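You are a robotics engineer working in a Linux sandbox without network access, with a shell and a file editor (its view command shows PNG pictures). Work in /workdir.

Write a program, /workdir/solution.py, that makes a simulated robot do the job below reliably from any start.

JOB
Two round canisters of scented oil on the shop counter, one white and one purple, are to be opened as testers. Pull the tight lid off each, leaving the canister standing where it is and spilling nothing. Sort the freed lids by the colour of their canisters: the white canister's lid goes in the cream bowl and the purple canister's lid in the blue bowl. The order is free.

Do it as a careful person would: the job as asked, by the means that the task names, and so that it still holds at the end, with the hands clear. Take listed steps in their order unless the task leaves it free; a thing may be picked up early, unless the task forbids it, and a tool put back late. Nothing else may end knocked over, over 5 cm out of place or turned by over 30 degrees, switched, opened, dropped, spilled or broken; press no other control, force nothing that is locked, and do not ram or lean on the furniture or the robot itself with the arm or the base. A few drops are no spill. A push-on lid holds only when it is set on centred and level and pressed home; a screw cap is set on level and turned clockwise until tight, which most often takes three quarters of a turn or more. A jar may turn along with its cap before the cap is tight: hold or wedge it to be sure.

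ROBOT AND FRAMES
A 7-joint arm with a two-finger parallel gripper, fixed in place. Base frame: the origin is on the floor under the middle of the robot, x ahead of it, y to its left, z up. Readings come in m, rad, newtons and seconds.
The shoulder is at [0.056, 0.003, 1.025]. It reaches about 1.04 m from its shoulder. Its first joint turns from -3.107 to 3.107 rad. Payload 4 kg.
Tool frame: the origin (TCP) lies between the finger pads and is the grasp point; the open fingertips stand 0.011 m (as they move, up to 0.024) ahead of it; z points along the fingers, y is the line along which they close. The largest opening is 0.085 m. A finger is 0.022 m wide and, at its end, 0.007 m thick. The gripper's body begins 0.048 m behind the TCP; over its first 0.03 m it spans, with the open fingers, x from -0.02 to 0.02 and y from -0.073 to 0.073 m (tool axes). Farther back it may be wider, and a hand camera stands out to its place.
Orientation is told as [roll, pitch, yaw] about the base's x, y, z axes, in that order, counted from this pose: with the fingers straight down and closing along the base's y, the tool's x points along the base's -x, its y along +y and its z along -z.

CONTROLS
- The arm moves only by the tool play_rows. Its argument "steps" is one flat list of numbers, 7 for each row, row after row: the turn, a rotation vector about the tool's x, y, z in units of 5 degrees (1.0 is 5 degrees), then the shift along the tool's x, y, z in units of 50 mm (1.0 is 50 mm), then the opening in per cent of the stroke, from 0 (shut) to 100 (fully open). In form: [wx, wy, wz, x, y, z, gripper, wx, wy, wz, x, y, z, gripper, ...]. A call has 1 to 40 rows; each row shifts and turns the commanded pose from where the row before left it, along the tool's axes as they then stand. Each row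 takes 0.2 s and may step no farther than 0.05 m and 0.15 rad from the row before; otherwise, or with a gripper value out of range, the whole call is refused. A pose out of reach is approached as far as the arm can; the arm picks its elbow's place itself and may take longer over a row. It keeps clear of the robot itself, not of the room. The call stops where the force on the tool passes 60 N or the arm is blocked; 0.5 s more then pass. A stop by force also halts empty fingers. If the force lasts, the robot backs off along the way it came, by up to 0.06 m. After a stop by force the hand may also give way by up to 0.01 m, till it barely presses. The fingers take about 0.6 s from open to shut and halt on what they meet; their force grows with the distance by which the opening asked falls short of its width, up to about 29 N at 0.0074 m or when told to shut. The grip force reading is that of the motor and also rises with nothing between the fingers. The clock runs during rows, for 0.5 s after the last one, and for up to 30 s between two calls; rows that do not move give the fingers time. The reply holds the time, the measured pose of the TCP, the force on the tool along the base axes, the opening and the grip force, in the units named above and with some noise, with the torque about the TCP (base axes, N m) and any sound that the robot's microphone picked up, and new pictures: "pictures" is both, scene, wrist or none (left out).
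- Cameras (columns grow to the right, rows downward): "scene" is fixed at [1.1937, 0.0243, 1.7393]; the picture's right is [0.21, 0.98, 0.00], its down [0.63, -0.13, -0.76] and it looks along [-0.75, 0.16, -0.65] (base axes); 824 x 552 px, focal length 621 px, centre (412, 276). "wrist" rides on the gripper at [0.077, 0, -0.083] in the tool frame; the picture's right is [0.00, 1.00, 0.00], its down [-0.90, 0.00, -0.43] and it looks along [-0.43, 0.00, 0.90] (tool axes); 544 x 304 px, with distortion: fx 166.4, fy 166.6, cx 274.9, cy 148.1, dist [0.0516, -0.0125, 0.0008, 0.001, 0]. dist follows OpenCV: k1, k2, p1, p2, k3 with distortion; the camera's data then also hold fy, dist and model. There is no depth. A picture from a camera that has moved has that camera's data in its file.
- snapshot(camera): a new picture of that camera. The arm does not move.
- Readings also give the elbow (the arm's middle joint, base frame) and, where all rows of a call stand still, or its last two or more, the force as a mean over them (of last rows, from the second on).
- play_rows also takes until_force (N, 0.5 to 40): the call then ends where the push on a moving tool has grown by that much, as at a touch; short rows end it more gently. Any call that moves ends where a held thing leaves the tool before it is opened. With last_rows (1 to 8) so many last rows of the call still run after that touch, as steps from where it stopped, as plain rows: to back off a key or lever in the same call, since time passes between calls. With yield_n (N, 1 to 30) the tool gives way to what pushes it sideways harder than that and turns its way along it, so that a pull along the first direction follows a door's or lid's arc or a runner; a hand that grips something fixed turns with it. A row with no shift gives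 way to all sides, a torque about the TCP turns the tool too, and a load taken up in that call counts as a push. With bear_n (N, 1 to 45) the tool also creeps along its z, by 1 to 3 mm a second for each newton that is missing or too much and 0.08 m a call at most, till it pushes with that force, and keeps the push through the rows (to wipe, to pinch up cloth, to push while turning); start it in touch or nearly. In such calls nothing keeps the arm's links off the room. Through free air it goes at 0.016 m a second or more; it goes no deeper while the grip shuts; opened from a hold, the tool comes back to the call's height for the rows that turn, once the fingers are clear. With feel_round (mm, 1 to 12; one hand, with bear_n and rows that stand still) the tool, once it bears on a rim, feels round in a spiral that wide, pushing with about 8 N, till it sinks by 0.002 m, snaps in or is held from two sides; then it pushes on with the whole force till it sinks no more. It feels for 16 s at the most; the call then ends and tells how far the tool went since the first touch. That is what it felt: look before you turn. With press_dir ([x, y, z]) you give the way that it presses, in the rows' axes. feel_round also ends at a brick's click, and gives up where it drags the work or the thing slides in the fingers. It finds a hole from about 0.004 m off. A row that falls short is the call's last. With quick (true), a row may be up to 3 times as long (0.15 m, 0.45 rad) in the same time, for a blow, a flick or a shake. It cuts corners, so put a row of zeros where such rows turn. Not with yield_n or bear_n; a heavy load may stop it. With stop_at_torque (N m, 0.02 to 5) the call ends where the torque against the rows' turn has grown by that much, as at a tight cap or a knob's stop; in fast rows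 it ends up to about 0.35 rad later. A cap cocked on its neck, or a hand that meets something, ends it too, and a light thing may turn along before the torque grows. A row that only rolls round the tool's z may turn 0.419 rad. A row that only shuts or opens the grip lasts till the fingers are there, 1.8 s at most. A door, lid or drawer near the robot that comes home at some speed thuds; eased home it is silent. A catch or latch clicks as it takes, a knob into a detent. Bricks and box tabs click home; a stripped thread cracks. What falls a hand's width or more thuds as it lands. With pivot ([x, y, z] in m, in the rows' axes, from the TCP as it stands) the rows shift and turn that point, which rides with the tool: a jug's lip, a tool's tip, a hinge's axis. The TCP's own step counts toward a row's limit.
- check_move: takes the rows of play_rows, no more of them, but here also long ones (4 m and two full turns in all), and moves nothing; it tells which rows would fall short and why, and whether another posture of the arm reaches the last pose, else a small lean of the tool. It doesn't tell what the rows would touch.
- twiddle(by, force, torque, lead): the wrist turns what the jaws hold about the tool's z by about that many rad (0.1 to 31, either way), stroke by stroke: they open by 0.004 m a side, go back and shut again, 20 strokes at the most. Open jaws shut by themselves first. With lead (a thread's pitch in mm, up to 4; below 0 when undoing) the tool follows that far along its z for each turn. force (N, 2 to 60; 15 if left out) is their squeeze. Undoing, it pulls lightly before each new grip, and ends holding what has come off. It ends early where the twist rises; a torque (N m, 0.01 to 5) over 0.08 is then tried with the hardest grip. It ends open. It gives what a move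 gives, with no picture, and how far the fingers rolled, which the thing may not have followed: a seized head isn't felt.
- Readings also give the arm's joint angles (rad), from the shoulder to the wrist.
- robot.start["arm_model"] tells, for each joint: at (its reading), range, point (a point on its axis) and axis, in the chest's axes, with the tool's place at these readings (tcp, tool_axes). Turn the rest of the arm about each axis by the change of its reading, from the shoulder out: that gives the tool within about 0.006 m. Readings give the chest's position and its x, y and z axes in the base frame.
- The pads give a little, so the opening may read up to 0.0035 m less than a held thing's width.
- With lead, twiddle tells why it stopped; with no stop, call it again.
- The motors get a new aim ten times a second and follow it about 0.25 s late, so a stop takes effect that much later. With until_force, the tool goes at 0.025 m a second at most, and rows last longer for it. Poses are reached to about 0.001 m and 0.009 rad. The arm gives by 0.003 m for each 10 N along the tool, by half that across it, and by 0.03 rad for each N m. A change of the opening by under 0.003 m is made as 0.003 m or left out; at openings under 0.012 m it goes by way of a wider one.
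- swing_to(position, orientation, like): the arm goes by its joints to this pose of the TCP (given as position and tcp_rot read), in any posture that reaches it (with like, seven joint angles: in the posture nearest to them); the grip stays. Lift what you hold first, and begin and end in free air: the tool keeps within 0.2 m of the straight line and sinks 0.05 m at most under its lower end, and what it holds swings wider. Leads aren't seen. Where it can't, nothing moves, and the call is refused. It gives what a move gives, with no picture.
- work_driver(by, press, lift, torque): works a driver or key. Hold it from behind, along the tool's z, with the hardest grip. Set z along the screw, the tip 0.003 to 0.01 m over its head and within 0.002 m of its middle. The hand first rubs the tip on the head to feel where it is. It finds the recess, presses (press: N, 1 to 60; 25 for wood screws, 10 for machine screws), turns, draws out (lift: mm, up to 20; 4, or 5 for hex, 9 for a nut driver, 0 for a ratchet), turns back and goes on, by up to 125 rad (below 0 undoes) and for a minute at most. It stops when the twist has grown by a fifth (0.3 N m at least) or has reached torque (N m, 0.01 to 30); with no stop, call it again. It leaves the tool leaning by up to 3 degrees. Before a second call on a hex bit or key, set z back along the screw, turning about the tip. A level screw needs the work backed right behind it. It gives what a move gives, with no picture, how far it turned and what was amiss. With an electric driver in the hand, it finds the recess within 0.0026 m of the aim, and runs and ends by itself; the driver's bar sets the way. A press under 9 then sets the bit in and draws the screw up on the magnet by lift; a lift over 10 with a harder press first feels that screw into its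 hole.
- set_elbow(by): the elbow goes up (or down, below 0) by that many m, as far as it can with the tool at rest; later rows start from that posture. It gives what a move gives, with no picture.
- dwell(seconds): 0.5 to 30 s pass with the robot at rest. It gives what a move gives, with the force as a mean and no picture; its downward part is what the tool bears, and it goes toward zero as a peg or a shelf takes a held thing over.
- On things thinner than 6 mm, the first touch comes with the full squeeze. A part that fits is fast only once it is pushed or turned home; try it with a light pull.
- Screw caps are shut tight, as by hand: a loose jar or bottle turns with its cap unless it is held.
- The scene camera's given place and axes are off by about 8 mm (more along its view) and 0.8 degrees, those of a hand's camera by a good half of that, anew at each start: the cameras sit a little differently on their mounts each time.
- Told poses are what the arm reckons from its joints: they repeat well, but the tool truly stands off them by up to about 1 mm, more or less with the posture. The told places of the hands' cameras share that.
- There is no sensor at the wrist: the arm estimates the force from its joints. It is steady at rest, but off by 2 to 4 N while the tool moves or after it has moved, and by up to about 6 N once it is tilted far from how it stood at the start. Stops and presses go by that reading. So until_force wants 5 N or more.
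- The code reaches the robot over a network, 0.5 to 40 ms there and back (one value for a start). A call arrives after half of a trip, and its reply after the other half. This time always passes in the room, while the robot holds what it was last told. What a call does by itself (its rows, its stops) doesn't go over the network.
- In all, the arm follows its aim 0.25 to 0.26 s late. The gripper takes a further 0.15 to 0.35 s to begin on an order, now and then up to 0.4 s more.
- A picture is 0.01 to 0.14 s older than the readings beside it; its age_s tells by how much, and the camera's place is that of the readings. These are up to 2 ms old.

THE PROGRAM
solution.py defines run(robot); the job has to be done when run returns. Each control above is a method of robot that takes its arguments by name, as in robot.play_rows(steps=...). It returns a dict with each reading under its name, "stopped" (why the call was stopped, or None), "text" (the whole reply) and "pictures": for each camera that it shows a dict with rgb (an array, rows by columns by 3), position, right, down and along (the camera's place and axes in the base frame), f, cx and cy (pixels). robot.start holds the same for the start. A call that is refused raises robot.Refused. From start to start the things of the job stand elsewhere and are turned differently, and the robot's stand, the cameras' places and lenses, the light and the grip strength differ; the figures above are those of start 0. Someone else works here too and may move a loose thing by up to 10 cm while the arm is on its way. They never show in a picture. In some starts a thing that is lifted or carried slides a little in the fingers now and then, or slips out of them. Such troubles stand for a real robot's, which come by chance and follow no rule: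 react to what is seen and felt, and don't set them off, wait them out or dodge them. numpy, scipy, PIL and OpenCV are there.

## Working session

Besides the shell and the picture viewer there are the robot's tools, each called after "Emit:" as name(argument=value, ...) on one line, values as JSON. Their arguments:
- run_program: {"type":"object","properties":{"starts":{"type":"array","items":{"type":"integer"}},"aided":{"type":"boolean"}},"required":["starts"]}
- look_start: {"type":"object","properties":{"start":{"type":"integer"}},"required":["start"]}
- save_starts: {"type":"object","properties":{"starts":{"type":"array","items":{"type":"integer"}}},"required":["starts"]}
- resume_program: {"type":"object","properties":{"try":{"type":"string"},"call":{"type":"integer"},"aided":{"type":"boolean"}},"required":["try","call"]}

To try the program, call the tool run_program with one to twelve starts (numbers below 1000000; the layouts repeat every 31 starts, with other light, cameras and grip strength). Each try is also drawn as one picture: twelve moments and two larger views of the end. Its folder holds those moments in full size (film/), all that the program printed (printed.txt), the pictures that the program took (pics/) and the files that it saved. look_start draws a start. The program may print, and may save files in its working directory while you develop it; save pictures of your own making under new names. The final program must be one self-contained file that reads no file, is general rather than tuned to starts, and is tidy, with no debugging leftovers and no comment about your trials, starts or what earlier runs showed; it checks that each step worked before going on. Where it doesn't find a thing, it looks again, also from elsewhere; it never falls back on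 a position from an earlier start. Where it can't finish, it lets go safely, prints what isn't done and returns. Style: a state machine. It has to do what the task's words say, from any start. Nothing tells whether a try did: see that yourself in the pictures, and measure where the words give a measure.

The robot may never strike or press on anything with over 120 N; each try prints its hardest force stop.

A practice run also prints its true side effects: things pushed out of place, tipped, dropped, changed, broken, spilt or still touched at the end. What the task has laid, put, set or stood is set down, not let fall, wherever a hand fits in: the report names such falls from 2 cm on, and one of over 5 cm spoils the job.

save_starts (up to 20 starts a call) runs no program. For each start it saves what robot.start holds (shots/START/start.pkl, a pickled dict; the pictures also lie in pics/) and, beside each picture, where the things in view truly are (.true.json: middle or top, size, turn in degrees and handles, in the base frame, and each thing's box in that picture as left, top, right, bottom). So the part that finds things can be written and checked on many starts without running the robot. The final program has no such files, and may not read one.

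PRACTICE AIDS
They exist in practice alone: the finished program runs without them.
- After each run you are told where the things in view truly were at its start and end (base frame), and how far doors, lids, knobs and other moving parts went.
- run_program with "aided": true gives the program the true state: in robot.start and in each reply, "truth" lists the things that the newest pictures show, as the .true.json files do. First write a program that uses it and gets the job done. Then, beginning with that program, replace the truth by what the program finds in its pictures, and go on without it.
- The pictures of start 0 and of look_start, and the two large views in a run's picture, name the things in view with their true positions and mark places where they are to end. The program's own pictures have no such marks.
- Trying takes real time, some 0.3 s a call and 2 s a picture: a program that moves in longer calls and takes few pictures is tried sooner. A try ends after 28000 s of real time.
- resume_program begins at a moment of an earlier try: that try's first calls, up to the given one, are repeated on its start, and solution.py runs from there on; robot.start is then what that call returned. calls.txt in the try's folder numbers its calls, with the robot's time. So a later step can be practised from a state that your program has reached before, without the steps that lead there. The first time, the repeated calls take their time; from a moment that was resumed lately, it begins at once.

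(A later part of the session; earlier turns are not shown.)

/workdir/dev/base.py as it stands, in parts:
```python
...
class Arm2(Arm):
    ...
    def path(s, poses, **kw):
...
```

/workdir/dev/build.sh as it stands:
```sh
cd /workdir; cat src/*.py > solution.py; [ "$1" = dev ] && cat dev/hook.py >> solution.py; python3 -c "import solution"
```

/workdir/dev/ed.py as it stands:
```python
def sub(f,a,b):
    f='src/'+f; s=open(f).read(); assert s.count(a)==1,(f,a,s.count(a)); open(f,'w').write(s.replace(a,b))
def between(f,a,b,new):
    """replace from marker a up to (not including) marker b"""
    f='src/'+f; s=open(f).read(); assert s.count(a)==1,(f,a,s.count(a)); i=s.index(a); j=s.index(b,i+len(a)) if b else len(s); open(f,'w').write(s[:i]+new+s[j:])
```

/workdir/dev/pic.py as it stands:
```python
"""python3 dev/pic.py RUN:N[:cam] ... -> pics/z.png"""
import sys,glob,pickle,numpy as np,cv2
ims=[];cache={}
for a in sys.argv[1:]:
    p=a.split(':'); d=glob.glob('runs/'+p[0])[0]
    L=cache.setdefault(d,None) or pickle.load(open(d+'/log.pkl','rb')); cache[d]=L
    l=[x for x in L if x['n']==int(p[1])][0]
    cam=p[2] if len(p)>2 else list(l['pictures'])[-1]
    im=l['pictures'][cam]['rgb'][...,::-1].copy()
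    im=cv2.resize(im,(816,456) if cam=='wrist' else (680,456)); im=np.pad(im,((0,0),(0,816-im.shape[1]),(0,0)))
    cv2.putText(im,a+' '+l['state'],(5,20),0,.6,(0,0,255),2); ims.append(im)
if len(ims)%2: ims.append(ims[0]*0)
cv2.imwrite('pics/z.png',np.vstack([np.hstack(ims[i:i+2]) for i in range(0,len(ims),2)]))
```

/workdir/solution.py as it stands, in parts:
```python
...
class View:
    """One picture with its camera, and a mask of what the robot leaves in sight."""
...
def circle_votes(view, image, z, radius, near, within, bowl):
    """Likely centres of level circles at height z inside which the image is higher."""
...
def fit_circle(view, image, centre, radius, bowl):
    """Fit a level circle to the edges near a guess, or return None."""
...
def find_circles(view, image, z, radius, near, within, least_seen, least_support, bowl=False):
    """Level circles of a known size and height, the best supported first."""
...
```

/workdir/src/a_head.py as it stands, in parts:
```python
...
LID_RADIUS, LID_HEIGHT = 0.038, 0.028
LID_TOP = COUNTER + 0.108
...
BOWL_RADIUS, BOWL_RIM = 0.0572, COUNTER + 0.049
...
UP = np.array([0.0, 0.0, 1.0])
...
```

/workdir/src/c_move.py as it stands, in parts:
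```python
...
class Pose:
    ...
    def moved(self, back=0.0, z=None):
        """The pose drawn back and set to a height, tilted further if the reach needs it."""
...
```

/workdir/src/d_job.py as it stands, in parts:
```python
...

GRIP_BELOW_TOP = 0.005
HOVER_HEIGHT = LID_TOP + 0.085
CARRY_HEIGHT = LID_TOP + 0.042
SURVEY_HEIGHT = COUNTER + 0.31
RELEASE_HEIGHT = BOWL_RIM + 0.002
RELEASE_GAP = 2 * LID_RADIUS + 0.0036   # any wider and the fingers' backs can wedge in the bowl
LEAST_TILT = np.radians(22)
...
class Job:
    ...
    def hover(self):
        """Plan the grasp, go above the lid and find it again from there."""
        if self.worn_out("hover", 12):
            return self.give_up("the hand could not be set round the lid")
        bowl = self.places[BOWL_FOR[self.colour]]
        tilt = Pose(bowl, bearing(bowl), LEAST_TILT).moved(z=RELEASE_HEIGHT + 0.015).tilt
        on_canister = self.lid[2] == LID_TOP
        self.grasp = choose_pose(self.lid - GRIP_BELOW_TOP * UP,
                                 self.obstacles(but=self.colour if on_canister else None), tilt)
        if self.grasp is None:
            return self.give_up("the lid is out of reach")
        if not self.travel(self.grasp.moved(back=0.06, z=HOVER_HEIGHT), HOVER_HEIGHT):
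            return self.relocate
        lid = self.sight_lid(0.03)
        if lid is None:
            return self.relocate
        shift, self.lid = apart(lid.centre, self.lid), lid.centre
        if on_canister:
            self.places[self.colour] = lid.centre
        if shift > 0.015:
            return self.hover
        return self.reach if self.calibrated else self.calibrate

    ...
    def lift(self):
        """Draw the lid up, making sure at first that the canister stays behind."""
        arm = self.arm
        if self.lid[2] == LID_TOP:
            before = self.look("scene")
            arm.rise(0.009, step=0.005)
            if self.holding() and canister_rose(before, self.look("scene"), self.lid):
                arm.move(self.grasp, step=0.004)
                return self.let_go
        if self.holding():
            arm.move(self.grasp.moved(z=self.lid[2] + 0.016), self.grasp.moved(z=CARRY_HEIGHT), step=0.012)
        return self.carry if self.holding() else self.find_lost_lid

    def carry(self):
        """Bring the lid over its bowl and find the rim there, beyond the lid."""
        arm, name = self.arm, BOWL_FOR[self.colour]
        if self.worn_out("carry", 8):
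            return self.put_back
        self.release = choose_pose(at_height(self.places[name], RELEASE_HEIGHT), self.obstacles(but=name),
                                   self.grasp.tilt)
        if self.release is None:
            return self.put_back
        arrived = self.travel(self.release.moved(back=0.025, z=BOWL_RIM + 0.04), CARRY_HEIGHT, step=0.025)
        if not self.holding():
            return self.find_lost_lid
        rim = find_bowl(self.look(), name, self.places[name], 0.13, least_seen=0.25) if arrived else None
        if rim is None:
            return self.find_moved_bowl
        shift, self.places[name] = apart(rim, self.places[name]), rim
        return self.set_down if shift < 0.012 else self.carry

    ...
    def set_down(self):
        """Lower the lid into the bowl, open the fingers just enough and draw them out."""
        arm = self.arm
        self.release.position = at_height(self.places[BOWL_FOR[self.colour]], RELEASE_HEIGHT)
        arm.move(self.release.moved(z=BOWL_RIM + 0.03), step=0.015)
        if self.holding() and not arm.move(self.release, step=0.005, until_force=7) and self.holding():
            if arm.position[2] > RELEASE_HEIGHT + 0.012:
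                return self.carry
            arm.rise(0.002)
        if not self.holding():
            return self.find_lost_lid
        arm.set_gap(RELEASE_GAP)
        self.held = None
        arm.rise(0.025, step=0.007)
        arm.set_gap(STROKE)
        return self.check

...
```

Emit:
run_program(starts=[7,1,3,4,5,6,8,9], aided=true)

```text
start 7: the program ran to its end; ended at 102 s after 79 calls; force stops 0; side effects: none; picture: runs/017_start7/film.png
truly, at the start (base frame, m): lidded canister middle [0.376, 0.658, 1.128], turned -169.0 degrees; canister lid middle [0.376, 0.658, 1.173], turned -169.0 degrees; mixing bowl middle [0.5, 0.404, 1.104], turned 180.0 degrees; lidded canister middle [0.193, 0.611, 1.128], turned 5.0 degrees; canister lid middle [0.193, 0.611, 1.173], turned 5.0 degrees; mixing bowl middle [0.359, 0.369, 1.104], turned 87.0 degrees
truly, at the end (base frame, m): lidded canister middle [0.375, 0.659, 1.128], turned -169.0 degrees; canister lid middle [0.499, 0.404, 1.108], turned 170.0 degrees; mixing bowl middle [0.498, 0.404, 1.104], turned -179.0 degrees; lidded canister middle [0.192, 0.611, 1.128], turned 5.0 degrees; canister lid middle [0.358, 0.368, 1.107], turned -21.0 degrees; mixing bowl middle [0.358, 0.369, 1.104], turned 86.0 degrees; marker cap middle [0.085, 0.475, 1.206], turned -180.0 degrees; marker cap middle [0.059, 0.475, 1.206], turned -180.0 degrees; marker pen middle [0.085, 0.474, 1.151], turned -180.0 degrees; marker pen middle [0.059, 0.474, 1.151], turned -180.0 degrees; pen pot middle [0.071, 0.474, 1.135], turned 170.0 degrees; marker cap middle [-0.017, 0.529, 1.27], turned 180.0 degrees; marker cap middle [0.07, 0.575, 1.206], turned -180.0 degrees; marker cap middle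 [0.044, 0.575, 1.206], turned -180.0 degrees; marker pen middle [0.07, 0.574, 1.151], turned -180.0 degrees; marker pen middle [-0.018, 0.54, 1.183], turned 180.0 degrees
Both canisters are open and each lid lies in its bowl.

start 1: the program ran to its end; ended at 96 s after 71 calls; force stops 0; side effects: none; picture: runs/017_start1/film.png
truly, at the start (base frame, m): lidded canister middle [0.745, 0.26, 1.128], turned -19.0 degrees; canister lid middle [0.745, 0.26, 1.173], turned -19.0 degrees; mixing bowl middle [0.765, 0.006, 1.104], turned 150.0 degrees; lidded canister middle [0.53, 0.297, 1.128], turned 43.0 degrees; canister lid middle [0.53, 0.297, 1.173], turned 43.0 degrees; mixing bowl middle [0.6, 0.148, 1.104], turned -124.0 degrees; small glass middle [0.918, 0.034, 1.119], turned 135.0 degrees
truly, at the end (base frame, m): lidded canister middle [0.745, 0.26, 1.128], turned -19.0 degrees; canister lid middle [0.765, 0.006, 1.108], turned -39.0 degrees; mixing bowl middle [0.765, 0.005, 1.104], turned 150.0 degrees; lidded canister middle [0.53, 0.297, 1.128], turned 43.0 degrees; canister lid middle [0.599, 0.147, 1.108], turned 16.0 degrees; mixing bowl middle [0.599, 0.147, 1.104], turned -124.0 degrees; marker cap middle [0.501, 0.381, 1.206], turned 135.0 degrees; marker cap middle [0.483, 0.399, 1.206], turned 135.0 degrees; marker pen middle [0.501, 0.38, 1.151], turned 135.0 degrees; marker pen middle [0.482, 0.399, 1.151], turned 135.0 degrees; pen pot middle [0.491, 0.39, 1.135], turned 125.0 degrees; marker cap middle [0.468, 0.492, 1.27], turned 135.0 degrees; marker cap middle [0.561, 0.462, 1.206], turned 135.0 degrees; marker cap middle [0.543, 0.481, 1.206], turned 135.0 degrees; marker pen middle [0.476,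 0.501, 1.183], turned 135.0 degrees
Both canisters are open and each lid lies in its bowl.

start 3: the program ran to its end; ended at 179 s after 122 calls; force stops 0; side effects: bowl was pushed out of place; canister b/cap is still touched; bowl is still touched; picture: runs/017_start3/film.png
truly, at the start (base frame, m): lidded canister middle [0.805, 0.19, 1.128], turned -148.0 degrees; canister lid middle [0.805, 0.19, 1.173], turned -148.0 degrees; mixing bowl middle [0.843, 0.034, 1.104], turned -156.0 degrees; lidded canister middle [0.708, 0.248, 1.128], turned -145.0 degrees; canister lid middle [0.708, 0.248, 1.173], turned -145.0 degrees; mixing bowl middle [0.614, 0.059, 1.104], turned -12.0 degrees; pen pot middle [0.55, 0.327, 1.135], turned 125.0 degrees; marker cap middle [0.561, 0.317, 1.206], turned 135.0 degrees; marker cap middle [0.542, 0.336, 1.206], turned 135.0 degrees; marker pen middle [0.62, 0.398, 1.151], turned 135.0 degrees; pen pot middle [0.61, 0.408, 1.129], turned 125.0 degrees; marker cap middle [0.621, 0.399, 1.206], turned 135.0 degrees; marker pen middle [0.535, 0.436, 1.183], turned 135.0 degrees; marker cap middle [0.602, 0.417, 1.206], turned 135.0 degrees; marker cap middle [0.527, 0.427, 1.27], turned 135.0 degrees; pen pot middle [0.542, 0.462, 1.129], turned 125.0 degrees
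truly, at the end (base frame, m): lidded canister middle [0.805, 0.19, 1.128], turned -148.0 degrees; canister lid middle [0.805, 0.19, 1.173], turned -148.0 degrees; mixing bowl middle [0.843, 0.034, 1.104], turned -156.0 degrees; lidded canister middle [0.707, 0.248, 1.128], turned -144.0 degrees; canister lid middle [0.497, 0.065, 1.379], turned -156.0 degrees; mixing bowl middle [0.5, 0.066, 1.364], turned -9.0 degrees; marker cap middle [0.561, 0.317, 1.206], turned 135.0 degrees; marker cap middle [0.542, 0.336, 1.206], turned 135.0 degrees; marker pen middle [0.56, 0.317, 1.151], turned 135.0 degrees; marker pen middle [0.542, 0.335, 1.151], turned 135.0 degrees; pen pot middle [0.55, 0.327, 1.135], turned 125.0 degrees; marker cap middle [0.527, 0.427, 1.27], turned 135.0 degrees; marker cap middle [0.621, 0.399, 1.206], turned 135.0 degrees; marker cap middle [0.602, 0.417, 1.206], turned 135.0 degrees; marker pen middle [0.535, 0.436, 1.183], turned 135.0 degrees; marker pen middle [0.62, 0.398, 1.151], turned 135.0 degrees
Not done: the purple canister's lid is not in the blue bowl (the lid was lost).
Not done: the white canister's lid is not in the cream bowl (the hand could not be set round the lid).

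start 4: the program ran to its end; ended at 91 s after 69 calls; force stops 0; side effects: none; picture: runs/017_start4/film.png
truly, at the start (base frame, m): lidded canister middle [0.499, 0.154, 1.128], turned -30.0 degrees; canister lid middle [0.499, 0.154, 1.173], turned -30.0 degrees; mixing bowl middle [0.583, 0.342, 1.104], turned -145.0 degrees; lidded canister middle [0.66, -0.034, 1.128], turned 95.0 degrees; canister lid middle [0.66, -0.034, 1.173], turned 95.0 degrees; mixing bowl middle [0.762, 0.186, 1.104], turned -153.0 degrees; marker cap middle [0.793, -0.115, 1.206], turned -45.0 degrees; marker pen middle [0.853, -0.033, 1.151], turned -45.0 degrees; pen pot middle [0.863, -0.043, 1.135], turned -55.0 degrees; marker cap middle [0.853, -0.034, 1.206], turned -45.0 degrees; marker pen middle [0.872, -0.052, 1.151], turned -45.0 degrees; marker cap middle [0.871, -0.052, 1.206], turned -45.0 degrees
truly, at the end (base frame, m): lidded canister middle [0.499, 0.154, 1.128], turned -30.0 degrees; canister lid middle [0.583, 0.342, 1.107], turned -16.0 degrees; mixing bowl middle [0.583, 0.342, 1.104], turned -145.0 degrees; lidded canister middle [0.66, -0.033, 1.128], turned 95.0 degrees; canister lid middle [0.76, 0.185, 1.108], turned 115.0 degrees; mixing bowl middle [0.76, 0.185, 1.104], turned -153.0 degrees; small glass middle [0.436, 0.313, 1.119], turned -45.0 degrees
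Both canisters are open and each lid lies in its bowl.

start 5: the program ran to its end; ended at 94 s after 70 calls; force stops 0; side effects: none; picture: runs/017_start5/film.png
truly, at the start (base frame, m): lidded canister middle [0.606, 0.168, 1.128], turned 135.0 degrees; canister lid middle [0.606, 0.168, 1.173], turned 135.0 degrees; mixing bowl middle [0.657, -0.049, 1.104], turned -46.0 degrees; lidded canister middle [0.595, 0.308, 1.128], turned 17.0 degrees; canister lid middle [0.595, 0.308, 1.173], turned 17.0 degrees; mixing bowl middle [0.455, 0.071, 1.104], turned -123.0 degrees; small glass middle [0.806, -0.078, 1.119], turned 135.0 degrees; marker pen middle [0.389, 0.269, 1.151], turned 135.0 degrees; marker cap middle [0.389, 0.269, 1.206], turned 135.0 degrees; pen pot middle [0.379, 0.279, 1.135], turned 125.0 degrees; marker pen middle [0.371, 0.287, 1.151], turned 135.0 degrees; marker cap middle [0.371, 0.288, 1.206], turned 135.0 degrees
truly, at the end (base frame, m): lidded canister middle [0.606, 0.168, 1.128], turned 136.0 degrees; canister lid middle [0.657, -0.048, 1.108], turned 118.0 degrees; mixing bowl middle [0.657, -0.048, 1.104], turned -45.0 degrees; lidded canister middle [0.594, 0.309, 1.128], turned 17.0 degrees; canister lid middle [0.455, 0.071, 1.107], turned 4.0 degrees; mixing bowl middle [0.455, 0.071, 1.104], turned -124.0 degrees; marker cap middle [0.389, 0.269, 1.206], turned 135.0 degrees; marker cap middle [0.371, 0.288, 1.206], turned 135.0 degrees; marker pen middle [0.389, 0.269, 1.151], turned 135.0 degrees; marker cap middle [0.355, 0.379, 1.27], turned 135.0 degrees; marker pen middle [0.371, 0.287, 1.151], turned 135.0 degrees; marker cap middle [0.45, 0.351, 1.206], turned 135.0 degrees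; pen pot middle [0.379, 0.279, 1.135], turned 125.0 degrees; marker cap middle [0.431, 0.369, 1.206], turned 135.0 degrees; marker pen middle [0.449, 0.35, 1.151], turned 135.0 degrees; marker pen middle [0.363, 0.388, 1.183], turned 135.0 degrees
Both canisters are open and each lid lies in its bowl.

start 6: the program ran to its end; ended at 179 s after 121 calls; force stops 0; side effects: bowl was pushed out of place; canister a/cap is still touched; bowl is still touched; picture: runs/017_start6/film.png
truly, at the start (base frame, m): lidded canister middle [0.662, 0.242, 1.128], turned -13.0 degrees; canister lid middle [0.662, 0.242, 1.173], turned -13.0 degrees; mixing bowl middle [0.744, 0.076, 1.104], turned 58.0 degrees; lidded canister middle [0.581, 0.408, 1.128], turned -133.0 degrees; canister lid middle [0.581, 0.408, 1.173], turned -133.0 degrees; mixing bowl middle [0.494, 0.168, 1.104], turned -116.0 degrees; kraft gift box middle [0.813, -0.035, 1.135], turned 135.0 degrees
truly, at the end (base frame, m): lidded canister middle [0.662, 0.242, 1.128], turned -13.0 degrees; canister lid middle [0.397, 0.138, 1.384], turned -14.0 degrees; mixing bowl middle [0.402, 0.14, 1.364], turned 75.0 degrees; lidded canister middle [0.581, 0.408, 1.128], turned -133.0 degrees; canister lid middle [0.581, 0.408, 1.173], turned -133.0 degrees; mixing bowl middle [0.494, 0.168, 1.104], turned -116.0 degrees; marker cap middle [0.445, 0.504, 1.206], turned 135.0 degrees; marker cap middle [0.426, 0.522, 1.206], turned 135.0 degrees
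Not done: the white canister's lid is not in the cream bowl (the lid was lost).
Not done: the purple canister's lid is not in the blue bowl (the hand could not be set round the lid).

start 8: the program ran to its end; ended at 93 s after 73 calls; force stops 0; side effects: none; picture: runs/017_start8/film.png
truly, at the start (base frame, m): lidded canister middle [0.452, 0.165, 1.128], turned -107.0 degrees; canister lid middle [0.452, 0.165, 1.173], turned -107.0 degrees; mixing bowl middle [0.578, 0.341, 1.104], turned -45.0 degrees; lidded canister middle [0.67, 0.036, 1.128], turned -55.0 degrees; canister lid middle [0.67, 0.036, 1.173], turned -55.0 degrees; mixing bowl middle [0.727, 0.277, 1.104], turned -166.0 degrees; marker pen middle [0.762, -0.083, 1.151], turned -45.0 degrees; pen pot middle [0.772, -0.093, 1.129], turned -55.0 degrees; marker cap middle [0.762, -0.084, 1.206], turned -45.0 degrees; marker pen middle [0.781, -0.102, 1.151], turned -45.0 degrees; marker cap middle [0.78, -0.102, 1.206], turned -45.0 degrees; pen pot middle [0.841, -0.148, 1.129], turned -55.0 degrees; pen pot middle [0.832, -0.012, 1.135], turned -55.0 degrees; marker cap middle [0.822, -0.003, 1.206], turned -45.0 degrees; marker pen middle [0.847, -0.121, 1.183], turned -45.0 degrees; marker pen middle [0.841, -0.021, 1.151], turned -45.0 degrees
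truly, at the end (base frame, m): lidded canister middle [0.452, 0.164, 1.128], turned -107.0 degrees; canister lid middle [0.579, 0.34, 1.107], turned -97.0 degrees; mixing bowl middle [0.578, 0.34, 1.104], turned -45.0 degrees; lidded canister middle [0.669, 0.036, 1.128], turned -55.0 degrees; canister lid middle [0.727, 0.276, 1.107], turned -35.0 degrees; mixing bowl middle [0.727, 0.276, 1.104], turned -167.0 degrees; small glass middle [0.405, 0.344, 1.119], turned -45.0 degrees
Both canisters are open and each lid lies in its bowl.

start 9: the program ran to its end; ended at 110 s after 81 calls; force stops 0; side effects: bowl was pushed out of place; canister a/cap is still touched; bowl is still touched; picture: runs/017_start9/film.png
truly, at the start (base frame, m): lidded canister middle [0.797, 0.093, 1.128], turned 136.0 degrees; canister lid middle [0.797, 0.093, 1.173], turned 136.0 degrees; mixing bowl middle [0.818, -0.172, 1.104], turned 166.0 degrees; lidded canister middle [0.61, 0.185, 1.128], turned -13.0 degrees; canister lid middle [0.61, 0.185, 1.173], turned -13.0 degrees; mixing bowl middle [0.571, -0.005, 1.104], turned 164.0 degrees; marker pen middle [0.528, 0.278, 1.151], turned 135.0 degrees; pen pot middle [0.518, 0.288, 1.135], turned 125.0 degrees; marker pen middle [0.51, 0.296, 1.151], turned 135.0 degrees; marker cap middle [0.529, 0.278, 1.206], turned 135.0 degrees; marker cap middle [0.51, 0.297, 1.206], turned 135.0 degrees; marker pen middle [0.503, 0.397, 1.183], turned 135.0 degrees; marker pen middle [0.589, 0.359, 1.151], turned 135.0 degrees; pen pot middle [0.579, 0.368, 1.129], turned 125.0 degrees; marker pen middle [0.571, 0.377, 1.151], turned 135.0 degrees; marker cap middle [0.59, 0.359, 1.206], turned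 135.0 degrees
truly, at the end (base frame, m): lidded canister middle [0.797, 0.092, 1.128], turned 136.0 degrees; canister lid middle [0.458, 0.014, 1.385], turned 132.0 degrees; mixing bowl middle [0.461, 0.015, 1.364], turned -179.0 degrees; lidded canister middle [0.609, 0.185, 1.128], turned -13.0 degrees; canister lid middle [0.569, -0.005, 1.108], turned -81.0 degrees; mixing bowl middle [0.569, -0.005, 1.104], turned 164.0 degrees; marker cap middle [0.529, 0.278, 1.206], turned 135.0 degrees; marker cap middle [0.51, 0.297, 1.206], turned 135.0 degrees; marker pen middle [0.528, 0.278, 1.151], turned 135.0 degrees; marker pen middle [0.51, 0.296, 1.151], turned 135.0 degrees; pen pot middle [0.518, 0.288, 1.135], turned 125.0 degrees; marker cap middle [0.495, 0.388, 1.27], turned 135.0 degrees; marker cap middle [0.59, 0.359, 1.206], turned 135.0 degrees; marker cap middle [0.571, 0.377, 1.206], turned 135.0 degrees; marker pen middle [0.503, 0.397, 1.183], turned 135.0 degrees; marker pen middle [0.589, 0.359, 1.151], turned 135.0 degrees
Not done: the white canister's lid is not in the cream bowl (the lid was lost).
```

```bash
cd /workdir; python3 dev/rep.py 17 17 | cut -c1-420; python3 - <<'E'
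import pickle,numpy as np
for r in ('017_start3','017_start6','017_start9','017_start4'):
    L=pickle.load(open('runs/%s/log.pkl'%r,'rb')); print(r)
    for l in L:
        if l['state'] in('set_down',): print(' ',l['n'],l['position'],l['ft_force'],l['finger_gap'],l['finger_force'],l.get('heard',''),l['stopped'] or '')
E
```

```text
== 017_start1 ~ G(3)@21 P@31 G(1)@46 P@54.
    off[-3.9, -3.0, -3.4] grasp(t22 s9) e[0.9, 0.6] rel(t22 s0) e[1.4, 1.0] grasp(t33 s0) e[1.0, 0.5] rel(t33 s0) e[0.9, 0.7] | OK
== 017_start3 ~ G(2)@21 carry:28 set_down:30 check:35 find_lost_lid:37 choose:42 hover:42 relocate:44 hover:46 relocate:48 hover:50 relocate:52 hover:54 relocate:56 hover:58 relocate:60 hover:62 relocate:64 hover:66 relocate:68 hover:70 relocate:72 hover:74 relocate:76 hover:78 relocate:80 hover:82 relocate:84 hover:86 relocate:88 hover:90 choose:90.
    off[2.0, 1.8, -0.0] grasp(t26 s0) e[-0.4, 1.3] rel(t26 s0) e[1.0, 0.4] | Not done: the purple canister's lid is not in the blue bowl (the lid was lost).
Not done: the white canister's lid is not in the cream bowl (the hand could not be set round the lid).
== 017_start4 ~ G(1)@21 P@29 G(1)@44 P@52.
    off[-4.9, -3.0, 0.3] grasp(t22 s0) e[1.4, 0.3] rel(t22 s0) e[0.8, 0.2] grasp(t27 s0) e[1.7, 0.1] rel(t27 s0) e[3.2, 1.3] | OK
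== 017_start5 ~ G(2)@21 P@30 G(1)@45 P@53.
    off[0.6, -3.0, -5.2] grasp(t22 s0) e[0.3, 1.1] rel(t22 s0) e[0.7, 0.1] grasp(t22 s0) e[-0.2, 0.7] rel(t22 s0) e[0.6, 0.6] | OK
== 017_start6 ~ G(1)@21 carry:27 set_down:29 check:34 find_lost_lid:36 choose:41 hover:41 relocate:43 hover:45 relocate:47 hover:49 relocate:51 hover:53 relocate:55 hover:57 relocate:59 hover:61 relocate:63 hover:65 relocate:67 hover:69 relocate:71 hover:73 relocate:75 hover:77 relocate:79 hover:81 relocate:83 hover:85 relocate:87 hover:89 choose:89.
    off[4.7, -1.6, 1.3] grasp(t22 s0) e[0.6, -0.0] rel(t22 s0) e[0.9, 0.2] | Not done: the white canister's lid is not in the cream bowl (the lid was lost).
Not done: the purple canister's lid is not in the blue bowl (the hand could not be set round the lid).
== 017_start7 unfold:1 survey:3 choose:5 hover:5[SHORT(row 6, 7, 8, 9, 10 (row 6: the arm would meet the robot's body; short by)] calibrate:9 G(1)@23 carry:29 P@33 G(3)@48 carry:56 P@60.
    off[8.7, -0.9, 6.4] grasp(t22 s0) e[-0.5, 0.7] rel(t22 s0) e[0.5, 0.5] grasp(t29 s0) e[-0.3, 0.7] rel(t29 s0) e[1.5, 0.4] | OK
== 017_start8 ~ G(2)@21 P@30 G(1)@45 carry:51 P@55.
    off[4.4, -3.6, -4.4] grasp(t22 s0) e[0.5, -0.8] rel(t22 s0) e[1.3, -0.2] grasp(t24 s0) e[0.6, -0.6] rel(t25 s0) e[0.9, 0.8] | OK
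== 017_start9 ~ G(1)@21 P@29 G(4)@44 carry:53 carry:55 set_down:57 check:62 find_lost_lid:64 choose:69.
    off[-5.0, -2.1, 4.3] grasp(t22 s50) e[-0.9, 0.5] rel(t22 s0) e[1.3, -0.3] grasp(t37 s0) e[-0.2, -0.6] rel(t37 s0) e[2.6, 0.8] | Not done: the white canister's lid is not in the cream bowl (the lid was lost).
017_start3
  30 [0.6143, 0.06, 1.1579] [2.3, -0.5, 1.7] 0.0764 18.3  
  31 [0.6144, 0.0588, 1.1296] [2.5, -1.5, 1.1] 0.0764 18.3  
  32 [0.6142, 0.0589, 1.1293] [1.1, -1.2, -1.1] 0.0783 0.1  
  33 [0.6144, 0.0598, 1.1547] [3.5, -2.3, -1.3] 0.0783 0.0  
  34 [0.6139, 0.059, 1.154] [3.1, -0.5, -1.6] 0.0836 0.1  
017_start6
  29 [0.7447, 0.0759, 1.1581] [-2.8, 1.4, 0.1] 0.0759 20.9  
  30 [0.7454, 0.0762, 1.1313] [-1.8, 0.3, 0.0] 0.0759 21.4  
  31 [0.7446, 0.0757, 1.1296] [-2.8, 2.1, -1.4] 0.0781 0.0  
  32 [0.7453, 0.0757, 1.1547] [0.3, 1.3, -1.6] 0.0781 0.1  
  33 [0.7453, 0.0758, 1.1552] [1.2, 2.2, -1.6] 0.0816 0.2  
017_start9
  29 [0.57, -0.0049, 1.1569] [-1.9, 0.7, 0.6] 0.0755 20.8  
  30 [0.5706, -0.0051, 1.1295] [-1.1, 0.0, -0.1] 0.0755 20.6  
  31 [0.5705, -0.0051, 1.1296] [-2.4, 0.5, -0.1] 0.0793 0.1  
  32 [0.57, -0.0049, 1.1552] [-1.8, -0.5, 0.3] 0.0795 0.1  
  33 [0.57, -0.0049, 1.1551] [-1.8, -0.5, 0.3] 0.0853 0.1  
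  57 [0.8184, -0.1722, 1.1571] [-0.9, 0.8, -1.6] 0.0752 17.0  
  58 [0.8185, -0.1717, 1.1298] [-2.0, 0.9, 1.3] 0.0752 17.7  
  59 [0.8187, -0.1719, 1.129] [-1.7, 0.9, -0.1] 0.0793 0.0  
  60 [0.8183, -0.1726, 1.1541] [-0.3, 1.0, -1.9] 0.0793 0.1  
  61 [0.8188, -0.1726, 1.1539] [-1.0, 1.7, -2.5] 0.0835 0.0  
017_start4
  29 [0.5836, 0.3422, 1.1582] [0.0, -1.7, -1.5] 0.0752 18.7  
  30 [0.5839, 0.342, 1.1302] [0.2, -0.3, -0.5] 0.0752 19.2  
  31 [0.5838, 0.342, 1.1298] [0.3, -0.2, -1.4] 0.0788 0.1  
  32 [0.584, 0.3418, 1.1549] [0.9, -1.3, -0.4] 0.0796 0.0  
  33 [0.584, 0.3418, 1.155] [1.0, -1.4, -0.3] 0.0851 0.0  
  52 [0.7627, 0.186, 1.1575] [-2.1, -1.8, 0.1] 0.0752 17.7  
  53 [0.7628, 0.1859, 1.1294] [0.9, -0.9, 0.6] 0.0752 18.0  
  54 [0.7628, 0.1859, 1.1289] [1.0, -0.5, -0.6] 0.0788 0.1  
  55 [0.7632, 0.1863, 1.1543] [2.4, -1.4, -0.3] 0.0796 0.1  
  56 [0.7632, 0.1863, 1.154] [2.2, -1.5, 0.0] 0.0851 0.0  
```

```bash
cd /workdir && python3 - <<'E'
import sys; sys.path.insert(0,'dev')
from ed import *
s=open('src/d_job.py').read()
s=s.replace('self.lid - GRIP_BELOW_TOP * UP','self.lid + GRIP_OVER_TOP * UP')
open('src/d_job.py','w').write(s)
sub('d_job.py','GRIP_BELOW_TOP = 0.005\n','GRIP_OVER_TOP = 0.002                   # only the fingertips hold the lid: more would wedge in a bowl\n')
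sub('d_job.py','CARRY_HEIGHT = LID_TOP + 0.042','CARRY_HEIGHT = LID_TOP + 0.049')
sub('d_job.py','RELEASE_HEIGHT = BOWL_RIM + 0.002','RELEASE_HEIGHT = BOWL_RIM + 0.0115')
sub('d_job.py',"RELEASE_GAP = 2 * LID_RADIUS + 0.0036   # any wider and the fingers' backs can wedge in the bowl","RELEASE_GAP = 2 * LID_RADIUS + 0.0036")
sub('d_job.py','z=BOWL_RIM + 0.04), CARRY','z=BOWL_RIM + 0.047), CARRY')
sub('d_job.py','z=BOWL_RIM + 0.03), step','z=BOWL_RIM + 0.037), step')
sub('d_job.py','self.grasp.moved(z=self.lid[2] + 0.016)','self.grasp.moved(z=self.lid[2] + 0.023)')
E
sh dev/build.sh dev
```

```text
(no output)
```

Emit:
run_program(starts=[34,37,40,10,11,12,13,14], aided=true)

```text
start 34: the program ran to its end; ended at 99 s after 72 calls; force stops 0; side effects: none; picture: runs/018_start34/film.png
truly, at the start (base frame, m): lidded canister middle [0.805, 0.19, 1.128], turned -148.0 degrees; canister lid middle [0.805, 0.19, 1.173], turned -148.0 degrees; mixing bowl middle [0.843, 0.034, 1.104], turned -156.0 degrees; lidded canister middle [0.708, 0.248, 1.128], turned -145.0 degrees; canister lid middle [0.708, 0.248, 1.173], turned -145.0 degrees; mixing bowl middle [0.614, 0.059, 1.104], turned -12.0 degrees; marker pen middle [0.56, 0.317, 1.151], turned 135.0 degrees; pen pot middle [0.55, 0.327, 1.135], turned 125.0 degrees; marker cap middle [0.561, 0.317, 1.206], turned 135.0 degrees; marker pen middle [0.542, 0.335, 1.151], turned 135.0 degrees; marker cap middle [0.542, 0.336, 1.206], turned 135.0 degrees; pen pot middle [0.61, 0.408, 1.129], turned 125.0 degrees; marker cap middle [0.621, 0.399, 1.206], turned 135.0 degrees; marker pen middle [0.535, 0.436, 1.183], turned 135.0 degrees; marker cap middle [0.602, 0.417, 1.206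], turned 135.0 degrees; marker cap middle [0.527, 0.427, 1.27], turned 135.0 degrees
truly, at the end (base frame, m): lidded canister middle [0.805, 0.19, 1.128], turned -147.0 degrees; canister lid middle [0.842, 0.033, 1.108], turned -138.0 degrees; mixing bowl middle [0.843, 0.034, 1.104], turned -156.0 degrees; lidded canister middle [0.708, 0.248, 1.128], turned -145.0 degrees; canister lid middle [0.614, 0.058, 1.108], turned -148.0 degrees; mixing bowl middle [0.614, 0.059, 1.104], turned -12.0 degrees; marker cap middle [0.561, 0.317, 1.206], turned 135.0 degrees; marker cap middle [0.542, 0.336, 1.206], turned 135.0 degrees; marker pen middle [0.56, 0.317, 1.151], turned 135.0 degrees; marker pen middle [0.542, 0.335, 1.151], turned 135.0 degrees; pen pot middle [0.55, 0.327, 1.135], turned 125.0 degrees; marker cap middle [0.527, 0.427, 1.27], turned 135.0 degrees; marker cap middle [0.621, 0.399, 1.206], turned 135.0 degrees; marker cap middle [0.602, 0.417, 1.206], turned 135.0 degrees; marker pen middle [0.535, 0.436, 1.183], turned 135.0 degrees; marker pen middle [0.62, 0.398, 1.151], turned 135.0 degrees
Both canisters are open and each lid lies in its bowl.

start 37: the program ran to its end; ended at 94 s after 72 calls; force stops 0; side effects: none; picture: runs/018_start37/film.png
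truly, at the start (base frame, m): lidded canister middle [0.662, 0.242, 1.128], turned -13.0 degrees; canister lid middle [0.662, 0.242, 1.173], turned -13.0 degrees; mixing bowl middle [0.744, 0.076, 1.104], turned 58.0 degrees; lidded canister middle [0.581, 0.408, 1.128], turned -133.0 degrees; canister lid middle [0.581, 0.408, 1.173], turned -133.0 degrees; mixing bowl middle [0.494, 0.168, 1.104], turned -116.0 degrees; kraft gift box middle [0.813, -0.035, 1.135], turned 135.0 degrees
truly, at the end (base frame, m): lidded canister middle [0.661, 0.243, 1.128], turned -12.0 degrees; canister lid middle [0.743, 0.077, 1.108], turned -26.0 degrees; mixing bowl middle [0.744, 0.076, 1.104], turned 58.0 degrees; lidded canister middle [0.58, 0.409, 1.128], turned -133.0 degrees; canister lid middle [0.493, 0.168, 1.108], turned -150.0 degrees; mixing bowl middle [0.494, 0.168, 1.104], turned -116.0 degrees; marker cap middle [0.445, 0.504, 1.206], turned 135.0 degrees; marker cap middle [0.426, 0.522, 1.206], turned 135.0 degrees
Both canisters are open and each lid lies in its bowl.

start 40: the program ran to its end; ended at 96 s after 71 calls; force stops 0; side effects: none; picture: runs/018_start40/film.png
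truly, at the start (base frame, m): lidded canister middle [0.797, 0.093, 1.128], turned 136.0 degrees; canister lid middle [0.797, 0.093, 1.173], turned 136.0 degrees; mixing bowl middle [0.818, -0.172, 1.104], turned 166.0 degrees; lidded canister middle [0.61, 0.185, 1.128], turned -13.0 degrees; canister lid middle [0.61, 0.185, 1.173], turned -13.0 degrees; mixing bowl middle [0.571, -0.005, 1.104], turned 164.0 degrees; pen pot middle [0.518, 0.288, 1.135], turned 125.0 degrees; marker pen middle [0.51, 0.296, 1.151], turned 135.0 degrees; marker cap middle [0.529, 0.278, 1.206], turned 135.0 degrees; marker cap middle [0.51, 0.297, 1.206], turned 135.0 degrees; marker pen middle [0.503, 0.397, 1.183], turned 135.0 degrees; marker pen middle [0.589, 0.359, 1.151], turned 135.0 degrees; pen pot middle [0.579, 0.368, 1.129], turned 125.0 degrees; marker pen middle [0.571, 0.377, 1.151], turned 135.0 degrees; marker cap middle [0.59, 0.359, 1.206], turned 135.0 degrees; marker cap middle [0.495, 0.388, 1.27], turned 135.0 degrees
truly, at the end (base frame, m): lidded canister middle [0.797, 0.093, 1.128], turned 135.0 degrees; canister lid middle [0.816, -0.173, 1.107], turned 120.0 degrees; mixing bowl middle [0.818, -0.172, 1.104], turned 166.0 degrees; lidded canister middle [0.61, 0.185, 1.128], turned -13.0 degrees; canister lid middle [0.57, -0.005, 1.108], turned -81.0 degrees; mixing bowl middle [0.571, -0.005, 1.104], turned 164.0 degrees; marker cap middle [0.529, 0.278, 1.206], turned 135.0 degrees; marker cap middle [0.51, 0.297, 1.206], turned 135.0 degrees; marker pen middle [0.528, 0.278, 1.151], turned 135.0 degrees; marker pen middle [0.51, 0.296, 1.151], turned 135.0 degrees; pen pot middle [0.518, 0.288, 1.135], turned 125.0 degrees; marker cap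 middle [0.495, 0.388, 1.27], turned 135.0 degrees; marker cap middle [0.59, 0.359, 1.206], turned 135.0 degrees; marker cap middle [0.571, 0.377, 1.206], turned 135.0 degrees; marker pen middle [0.503, 0.397, 1.183], turned 135.0 degrees; marker pen middle [0.589, 0.359, 1.151], turned 135.0 degrees
Both canisters are open and each lid lies in its bowl.

start 10: the program ran to its end; ended at 104 s after 76 calls; force stops 0; side effects: none; picture: runs/018_start10/film.png
truly, at the start (base frame, m): lidded canister middle [0.549, -0.318, 1.128], turned 99.0 degrees; canister lid middle [0.549, -0.318, 1.173], turned 99.0 degrees; mixing bowl middle [0.422, -0.445, 1.104], turned 172.0 degrees; lidded canister middle [0.593, -0.109, 1.128], turned -22.0 degrees; canister lid middle [0.593, -0.109, 1.173], turned -22.0 degrees; mixing bowl middle [0.365, -0.185, 1.104], turned 76.0 degrees; marker pen middle [0.448, -0.009, 1.151], turned 90.0 degrees; pen pot middle [0.448, -0.021, 1.135], turned 80.0 degrees; marker cap middle [0.449, -0.009, 1.206], turned 90.0 degrees; marker cap middle [0.449, -0.035, 1.206], turned 90.0 degrees; marker pen middle [0.515, 0.068, 1.183], turned 90.0 degrees; marker pen middle [0.548, 0.006, 1.151], turned 90.0 degrees; pen pot middle [0.548, -0.006, 1.129], turned 80.0 degrees; pen pot middle [0.538, 0.082, 1.129], turned 80.0 degrees; marker pen middle [0.548, -0.02, 1.151], turned 90.0 degrees; marker pen middle [0.538, 0.094, 1.151], turned 90.0 degrees
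truly, at the end (base frame, m): lidded canister middle [0.55, -0.315, 1.128], turned 100.0 degrees; canister lid middle [0.423, -0.444, 1.108], turned 81.0 degrees; mixing bowl middle [0.422, -0.445, 1.104], turned 172.0 degrees; lidded canister middle [0.593, -0.109, 1.128], turned -22.0 degrees; canister lid middle [0.365, -0.183, 1.107], turned -110.0 degrees; mixing bowl middle [0.365, -0.185, 1.104], turned 76.0 degrees; marker cap middle [0.449, -0.035, 1.206], turned 90.0 degrees; marker cap middle [0.449, -0.009, 1.206], turned 90.0 degrees; marker cap middle [0.549, -0.02, 1.206], turned 90.0 degrees; marker cap middle [0.503, 0.067, 1.27], turned 90.0 degrees; marker pen middle [0.448, -0.009, 1.151], turned 90.0 degrees; pen pot middle [0.448, -0.021, 1.135], turned 80.0 degrees; marker cap middle [0.549, 0.006, 1.206], turned 90.0 degrees; marker pen middle [0.548, -0.02, 1.151], turned 90.0 degrees; marker pen middle [0.548, 0.006, 1.151], turned 90.0 degrees; marker pen middle [0.515, 0.068, 1.183], turned 90.0 degrees
Both canisters are open and each lid lies in its bowl.

start 11: the program ran to its end; ended at 240 s after 154 calls; force stops 0; side effects: none; picture: runs/018_start11/film.png
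truly, at the start (base frame, m): lidded canister middle [0.397, 0.671, 1.128], turned -6.0 degrees; canister lid middle [0.397, 0.671, 1.173], turned -6.0 degrees; mixing bowl middle [0.42, 0.531, 1.104], turned -143.0 degrees; lidded canister middle [0.255, 0.648, 1.128], turned 30.0 degrees; canister lid middle [0.255, 0.648, 1.173], turned 30.0 degrees; mixing bowl middle [0.329, 0.37, 1.104], turned -12.0 degrees
truly, at the end (base frame, m): lidded canister middle [0.397, 0.671, 1.128], turned -6.0 degrees; canister lid middle [0.397, 0.671, 1.173], turned -6.0 degrees; mixing bowl middle [0.42, 0.531, 1.104], turned -143.0 degrees; lidded canister middle [0.255, 0.648, 1.128], turned 30.0 degrees; canister lid middle [0.255, 0.648, 1.173], turned 30.0 degrees; mixing bowl middle [0.329, 0.37, 1.104], turned -12.0 degrees; marker cap middle [0.122, 0.571, 1.206], turned -180.0 degrees; marker cap middle [0.096, 0.571, 1.206], turned -180.0 degrees; marker pen middle [0.122, 0.57, 1.151], turned -180.0 degrees; marker pen middle [0.096, 0.57, 1.151], turned -180.0 degrees; pen pot middle [0.108, 0.57, 1.135], turned 170.0 degrees; marker cap middle [0.02, 0.625, 1.27], turned 180.0 degrees; marker cap middle [0.107, 0.671, 1.206], turned -180.0 degrees; marker cap middle [0.081, 0.671, 1.206], turned -180.0 degrees; marker pen middle [0.019, 0.636, 1.183], turned 180.0 degrees; marker pen middle [0.107, 0.67, 1.151], turned -180.0 degrees
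Not done: the purple canister's lid is not in the blue bowl (the hand could not be set round the lid).
Not done: the white canister's lid is not in the cream bowl (the hand could not be set round the lid).

start 12: the program ran to its end; ended at 166 s after 117 calls; force stops 0; side effects: none; picture: runs/018_start12/film.png
truly, at the start (base frame, m): lidded canister middle [0.775, 0.083, 1.128], turned 130.0 degrees; canister lid middle [0.775, 0.083, 1.173], turned 130.0 degrees; mixing bowl middle [0.578, -0.07, 1.104], turned 90.0 degrees; lidded canister middle [0.757, 0.272, 1.128], turned -134.0 degrees; canister lid middle [0.757, 0.272, 1.173], turned -134.0 degrees; mixing bowl middle [0.537, 0.257, 1.104], turned 136.0 degrees; kraft gift box middle [0.55, -0.2, 1.135], turned 90.0 degrees; small glass middle [0.72, -0.116, 1.119], turned 90.0 degrees; marker cap middle [0.671, 0.423, 1.206], turned 90.0 degrees; pen pot middle [0.67, 0.437, 1.135], turned 80.0 degrees; kraft gift box middle [0.55, -0.3, 1.135], turned 90.0 degrees; marker pen middle [0.67, 0.449, 1.151], turned 90.0 degrees; marker cap middle [0.671, 0.449, 1.206], turned 90.0 degrees; marker pen middle [0.77, 0.438, 1.151], turned 90.0 degrees
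truly, at the end (base frame, m): lidded canister middle [0.775, 0.083, 1.128], turned 130.0 degrees; canister lid middle [0.578, -0.07, 1.107], turned 116.0 degrees; mixing bowl middle [0.578, -0.07, 1.104], turned 90.0 degrees; lidded canister middle [0.757, 0.273, 1.128], turned -132.0 degrees; canister lid middle [0.536, 0.257, 1.107], turned -124.0 degrees; mixing bowl middle [0.537, 0.257, 1.104], turned 136.0 degrees; kraft gift box middle [0.55, -0.2, 1.135], turned 90.0 degrees; small glass middle [0.72, -0.116, 1.119], turned 90.0 degrees
Both canisters are open and each lid lies in its bowl.

start 13: the program ran to its end; ended at 93 s after 69 calls; force stops 0; side effects: none; picture: runs/018_start13/film.png
truly, at the start (base frame, m): lidded canister middle [0.463, 0.156, 1.128], turned 49.0 degrees; canister lid middle [0.463, 0.156, 1.173], turned 49.0 degrees; mixing bowl middle [0.598, 0.362, 1.104], turned 123.0 degrees; lidded canister middle [0.709, 0.035, 1.128], turned 42.0 degrees; canister lid middle [0.709, 0.035, 1.173], turned 42.0 degrees; mixing bowl middle [0.742, 0.257, 1.104], turned 144.0 degrees; marker pen middle [0.746, -0.067, 1.151], turned -45.0 degrees; pen pot middle [0.756, -0.077, 1.129], turned -55.0 degrees; marker cap middle [0.745, -0.068, 1.206], turned -45.0 degrees; marker pen middle [0.764, -0.086, 1.151], turned -45.0 degrees; marker cap middle [0.764, -0.086, 1.206], turned -45.0 degrees; pen pot middle [0.825, -0.132, 1.129], turned -55.0 degrees; marker pen middle [0.806, 0.014, 1.151], turned -45.0 degrees; marker pen middle [0.832, -0.105, 1.183], turned -45.0 degrees; pen pot middle [0.816, 0.004, 1.135], turned -55.0 degrees; marker cap middle [0.806, 0.014, 1.206], turned -45.0 degrees
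truly, at the end (base frame, m): lidded canister middle [0.463, 0.158, 1.128], turned 49.0 degrees; canister lid middle [0.597, 0.364, 1.108], turned 61.0 degrees; mixing bowl middle [0.598, 0.362, 1.104], turned 123.0 degrees; lidded canister middle [0.709, 0.035, 1.128], turned 42.0 degrees; canister lid middle [0.741, 0.257, 1.107], turned 65.0 degrees; mixing bowl middle [0.742, 0.257, 1.104], turned 144.0 degrees; small glass middle [0.389, 0.361, 1.119], turned -45.0 degrees; marker cap middle [0.745, -0.068, 1.206], turned -45.0 degrees
Both canisters are open and each lid lies in its bowl.

start 14: the program ran to its end; ended at 92 s after 69 calls; force stops 0; side effects: none; picture: runs/018_start14/film.png
truly, at the start (base frame, m): lidded canister middle [0.613, 0.138, 1.128], turned 50.0 degrees; canister lid middle [0.613, 0.138, 1.173], turned 50.0 degrees; mixing bowl middle [0.692, 0.028, 1.104], turned -155.0 degrees; lidded canister middle [0.643, 0.327, 1.128], turned 163.0 degrees; canister lid middle [0.643, 0.327, 1.173], turned 163.0 degrees; mixing bowl middle [0.45, 0.109, 1.104], turned 99.0 degrees; small glass middle [0.835, -0.049, 1.119], turned 135.0 degrees; marker cap middle [0.418, 0.298, 1.206], turned 135.0 degrees; pen pot middle [0.408, 0.308, 1.135], turned 125.0 degrees; marker cap middle [0.4, 0.317, 1.206], turned 135.0 degrees
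truly, at the end (base frame, m): lidded canister middle [0.613, 0.137, 1.128], turned 51.0 degrees; canister lid middle [0.692, 0.027, 1.107], turned 70.0 degrees; mixing bowl middle [0.692, 0.028, 1.104], turned -155.0 degrees; lidded canister middle [0.644, 0.327, 1.128], turned 162.0 degrees; canister lid middle [0.449, 0.108, 1.107], turned 149.0 degrees; mixing bowl middle [0.45, 0.109, 1.104], turned 99.0 degrees; marker cap middle [0.418, 0.298, 1.206], turned 135.0 degrees; marker cap middle [0.4, 0.317, 1.206], turned 135.0 degrees; marker pen middle [0.4, 0.316, 1.151], turned 135.0 degrees; marker cap middle [0.384, 0.408, 1.27], turned 135.0 degrees; pen pot middle [0.408, 0.308, 1.135], turned 125.0 degrees; marker cap middle [0.479, 0.38, 1.206], turned 135.0 degrees; marker cap middle [0.46, 0.398, 1.206], turned 135.0 degrees; marker pen middle [0.478, 0.379, 1.151], turned 135.0 degrees; marker pen middle [0.392, 0.417, 1.183], turned 135.0 degrees; marker pen middle [0.46, 0.397, 1.151], turned 135.0 degrees
Both canisters are open and each lid lies in its bowl.
```

```bash
cd /workdir; python3 dev/rep.py 18 18 | cut -c1-520 | grep -v '^    off'
```

```text
== 018_start10 ~ G(8)@21 P@36 G(1)@51 P@59.
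== 018_start11 unfold:1 survey:3 choose:5 hover:5[SHORT(row 5, 6, 7, 8, 9, 10 (row 5: joint 1 at its end (1 is at the shoulder);)] relocate:9 hover:11 relocate:13 hover:15 relocate:17 hover:19 relocate:21 hover:23 relocate:25 hover:27 relocate:29 hover:31 relocate:33 hover:35 relocate:37 hover:39 relocate:41 hover:43 relocate:45 hover:47 relocate:49 hover:51 relocate:53 hover:55 choose:55 hover:55 relocate:57 hover:59 relocate:61 hover:63 relocate:65 hover:67 relocate:69 hover:71 relocate:73 hover:75 relocate:77 ho
    | one: the purple canister's lid is not in the blue bowl (the hand could not be set round the lid).
Not done: the white canister's lid is not in the cream bowl (the hand could not be set round the lid).
== 018_start12 ~ G(2)@21 P@30 hover:37 reach:39 grip:44 pry:45 let_go:58 hover:59 reach:61 grip:66 pry:67 let_go:80 G(2)@89 P@98.
== 018_start13 ~ G(1)@21 P@29 G(1)@44 P@52.
== 018_start14 ~ G(1)@21 P@29 G(1)@44 P@52.
== 018_start34 ~ G(4)@21 P@32 G(1)@47 P@55.
== 018_start37 ~ G(1)@21 carry:27 P@31 G(1)@46 P@54.
== 018_start40 ~ G(2)@21 P@30 G(2)@45 P@54.
```

```bash
cd /workdir && python3 dev/pic.py 018_start11:4:scene 018_start11:4:wrist 018_start11:8 018_start11:56; python3 - <<'E'
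import sys,pickle,numpy as np
sys.path.insert(0,'.')
from solution import *
L=pickle.load(open('runs/018_start11/log.pkl','rb'))
for n in (8,56):
    l=L[n]; A=l['after'][0]; print(A['lid'],l['position'],A['off'])
    v=View(l,'wrist',l['off']['wrist'])
    for c in find_circles(v,v.light,LID_TOP,LID_RADIUS,A['lid'],0.06,0.2,0.3): print(c)
    for g in circle_votes(v,v.light,LID_TOP,LID_RADIUS,A['lid'],0.06,False): print(g,fit_circle(v,v.light,g,LID_RADIUS,False))
E
```

```text
[0.26030866 0.63564821 1.187     ] [0.2416, 0.5782, 1.2719] {'wrist': array([0., 0., 0.]), 'scene': array([-0.00122796, -0.00679572,  0.        ])}
[0.25890866 0.64624821 1.187     ] Circle(centre=array([0.25841519, 0.64613447, 1.187     ]), radius=np.float64(0.035328341772814), seen=np.float64(1.0), support=np.float64(1.0))
[0.28890866 0.59524821 1.187     ] Circle(centre=array([0.2916223 , 0.59465916, 1.187     ]), radius=np.float64(0.03721738957373206), seen=np.float64(0.9888888888888889), support=np.float64(0.25842696629213485))
[0.21690866 0.66124821 1.187     ] Circle(centre=array([0.21840996, 0.66152248, 1.187     ]), radius=np.float64(0.03714154477286764), seen=np.float64(1.0), support=np.float64(0.2222222222222222))
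[0.27090866 0.68224821 1.187     ] Circle(centre=array([0.2706428 , 0.68288051, 1.187     ]), radius=np.float64(0.03790337834709752), seen=np.float64(1.0), support=np.float64(0.12222222222222222))
[0.39383511 0.66080352 1.187     ] [0.3664, 0.6072, 1.2712] {'wrist': array([0., 0., 0.]), 'scene': array([-0.00303154, -0.00287989,  0.        ])}
[0.40143511 0.66840352 1.187     ] Circle(centre=array([0.40009378, 0.66897473, 1.187     ]), radius=np.float64(0.035344497413749676), seen=np.float64(1.0), support=np.float64(1.0))
```

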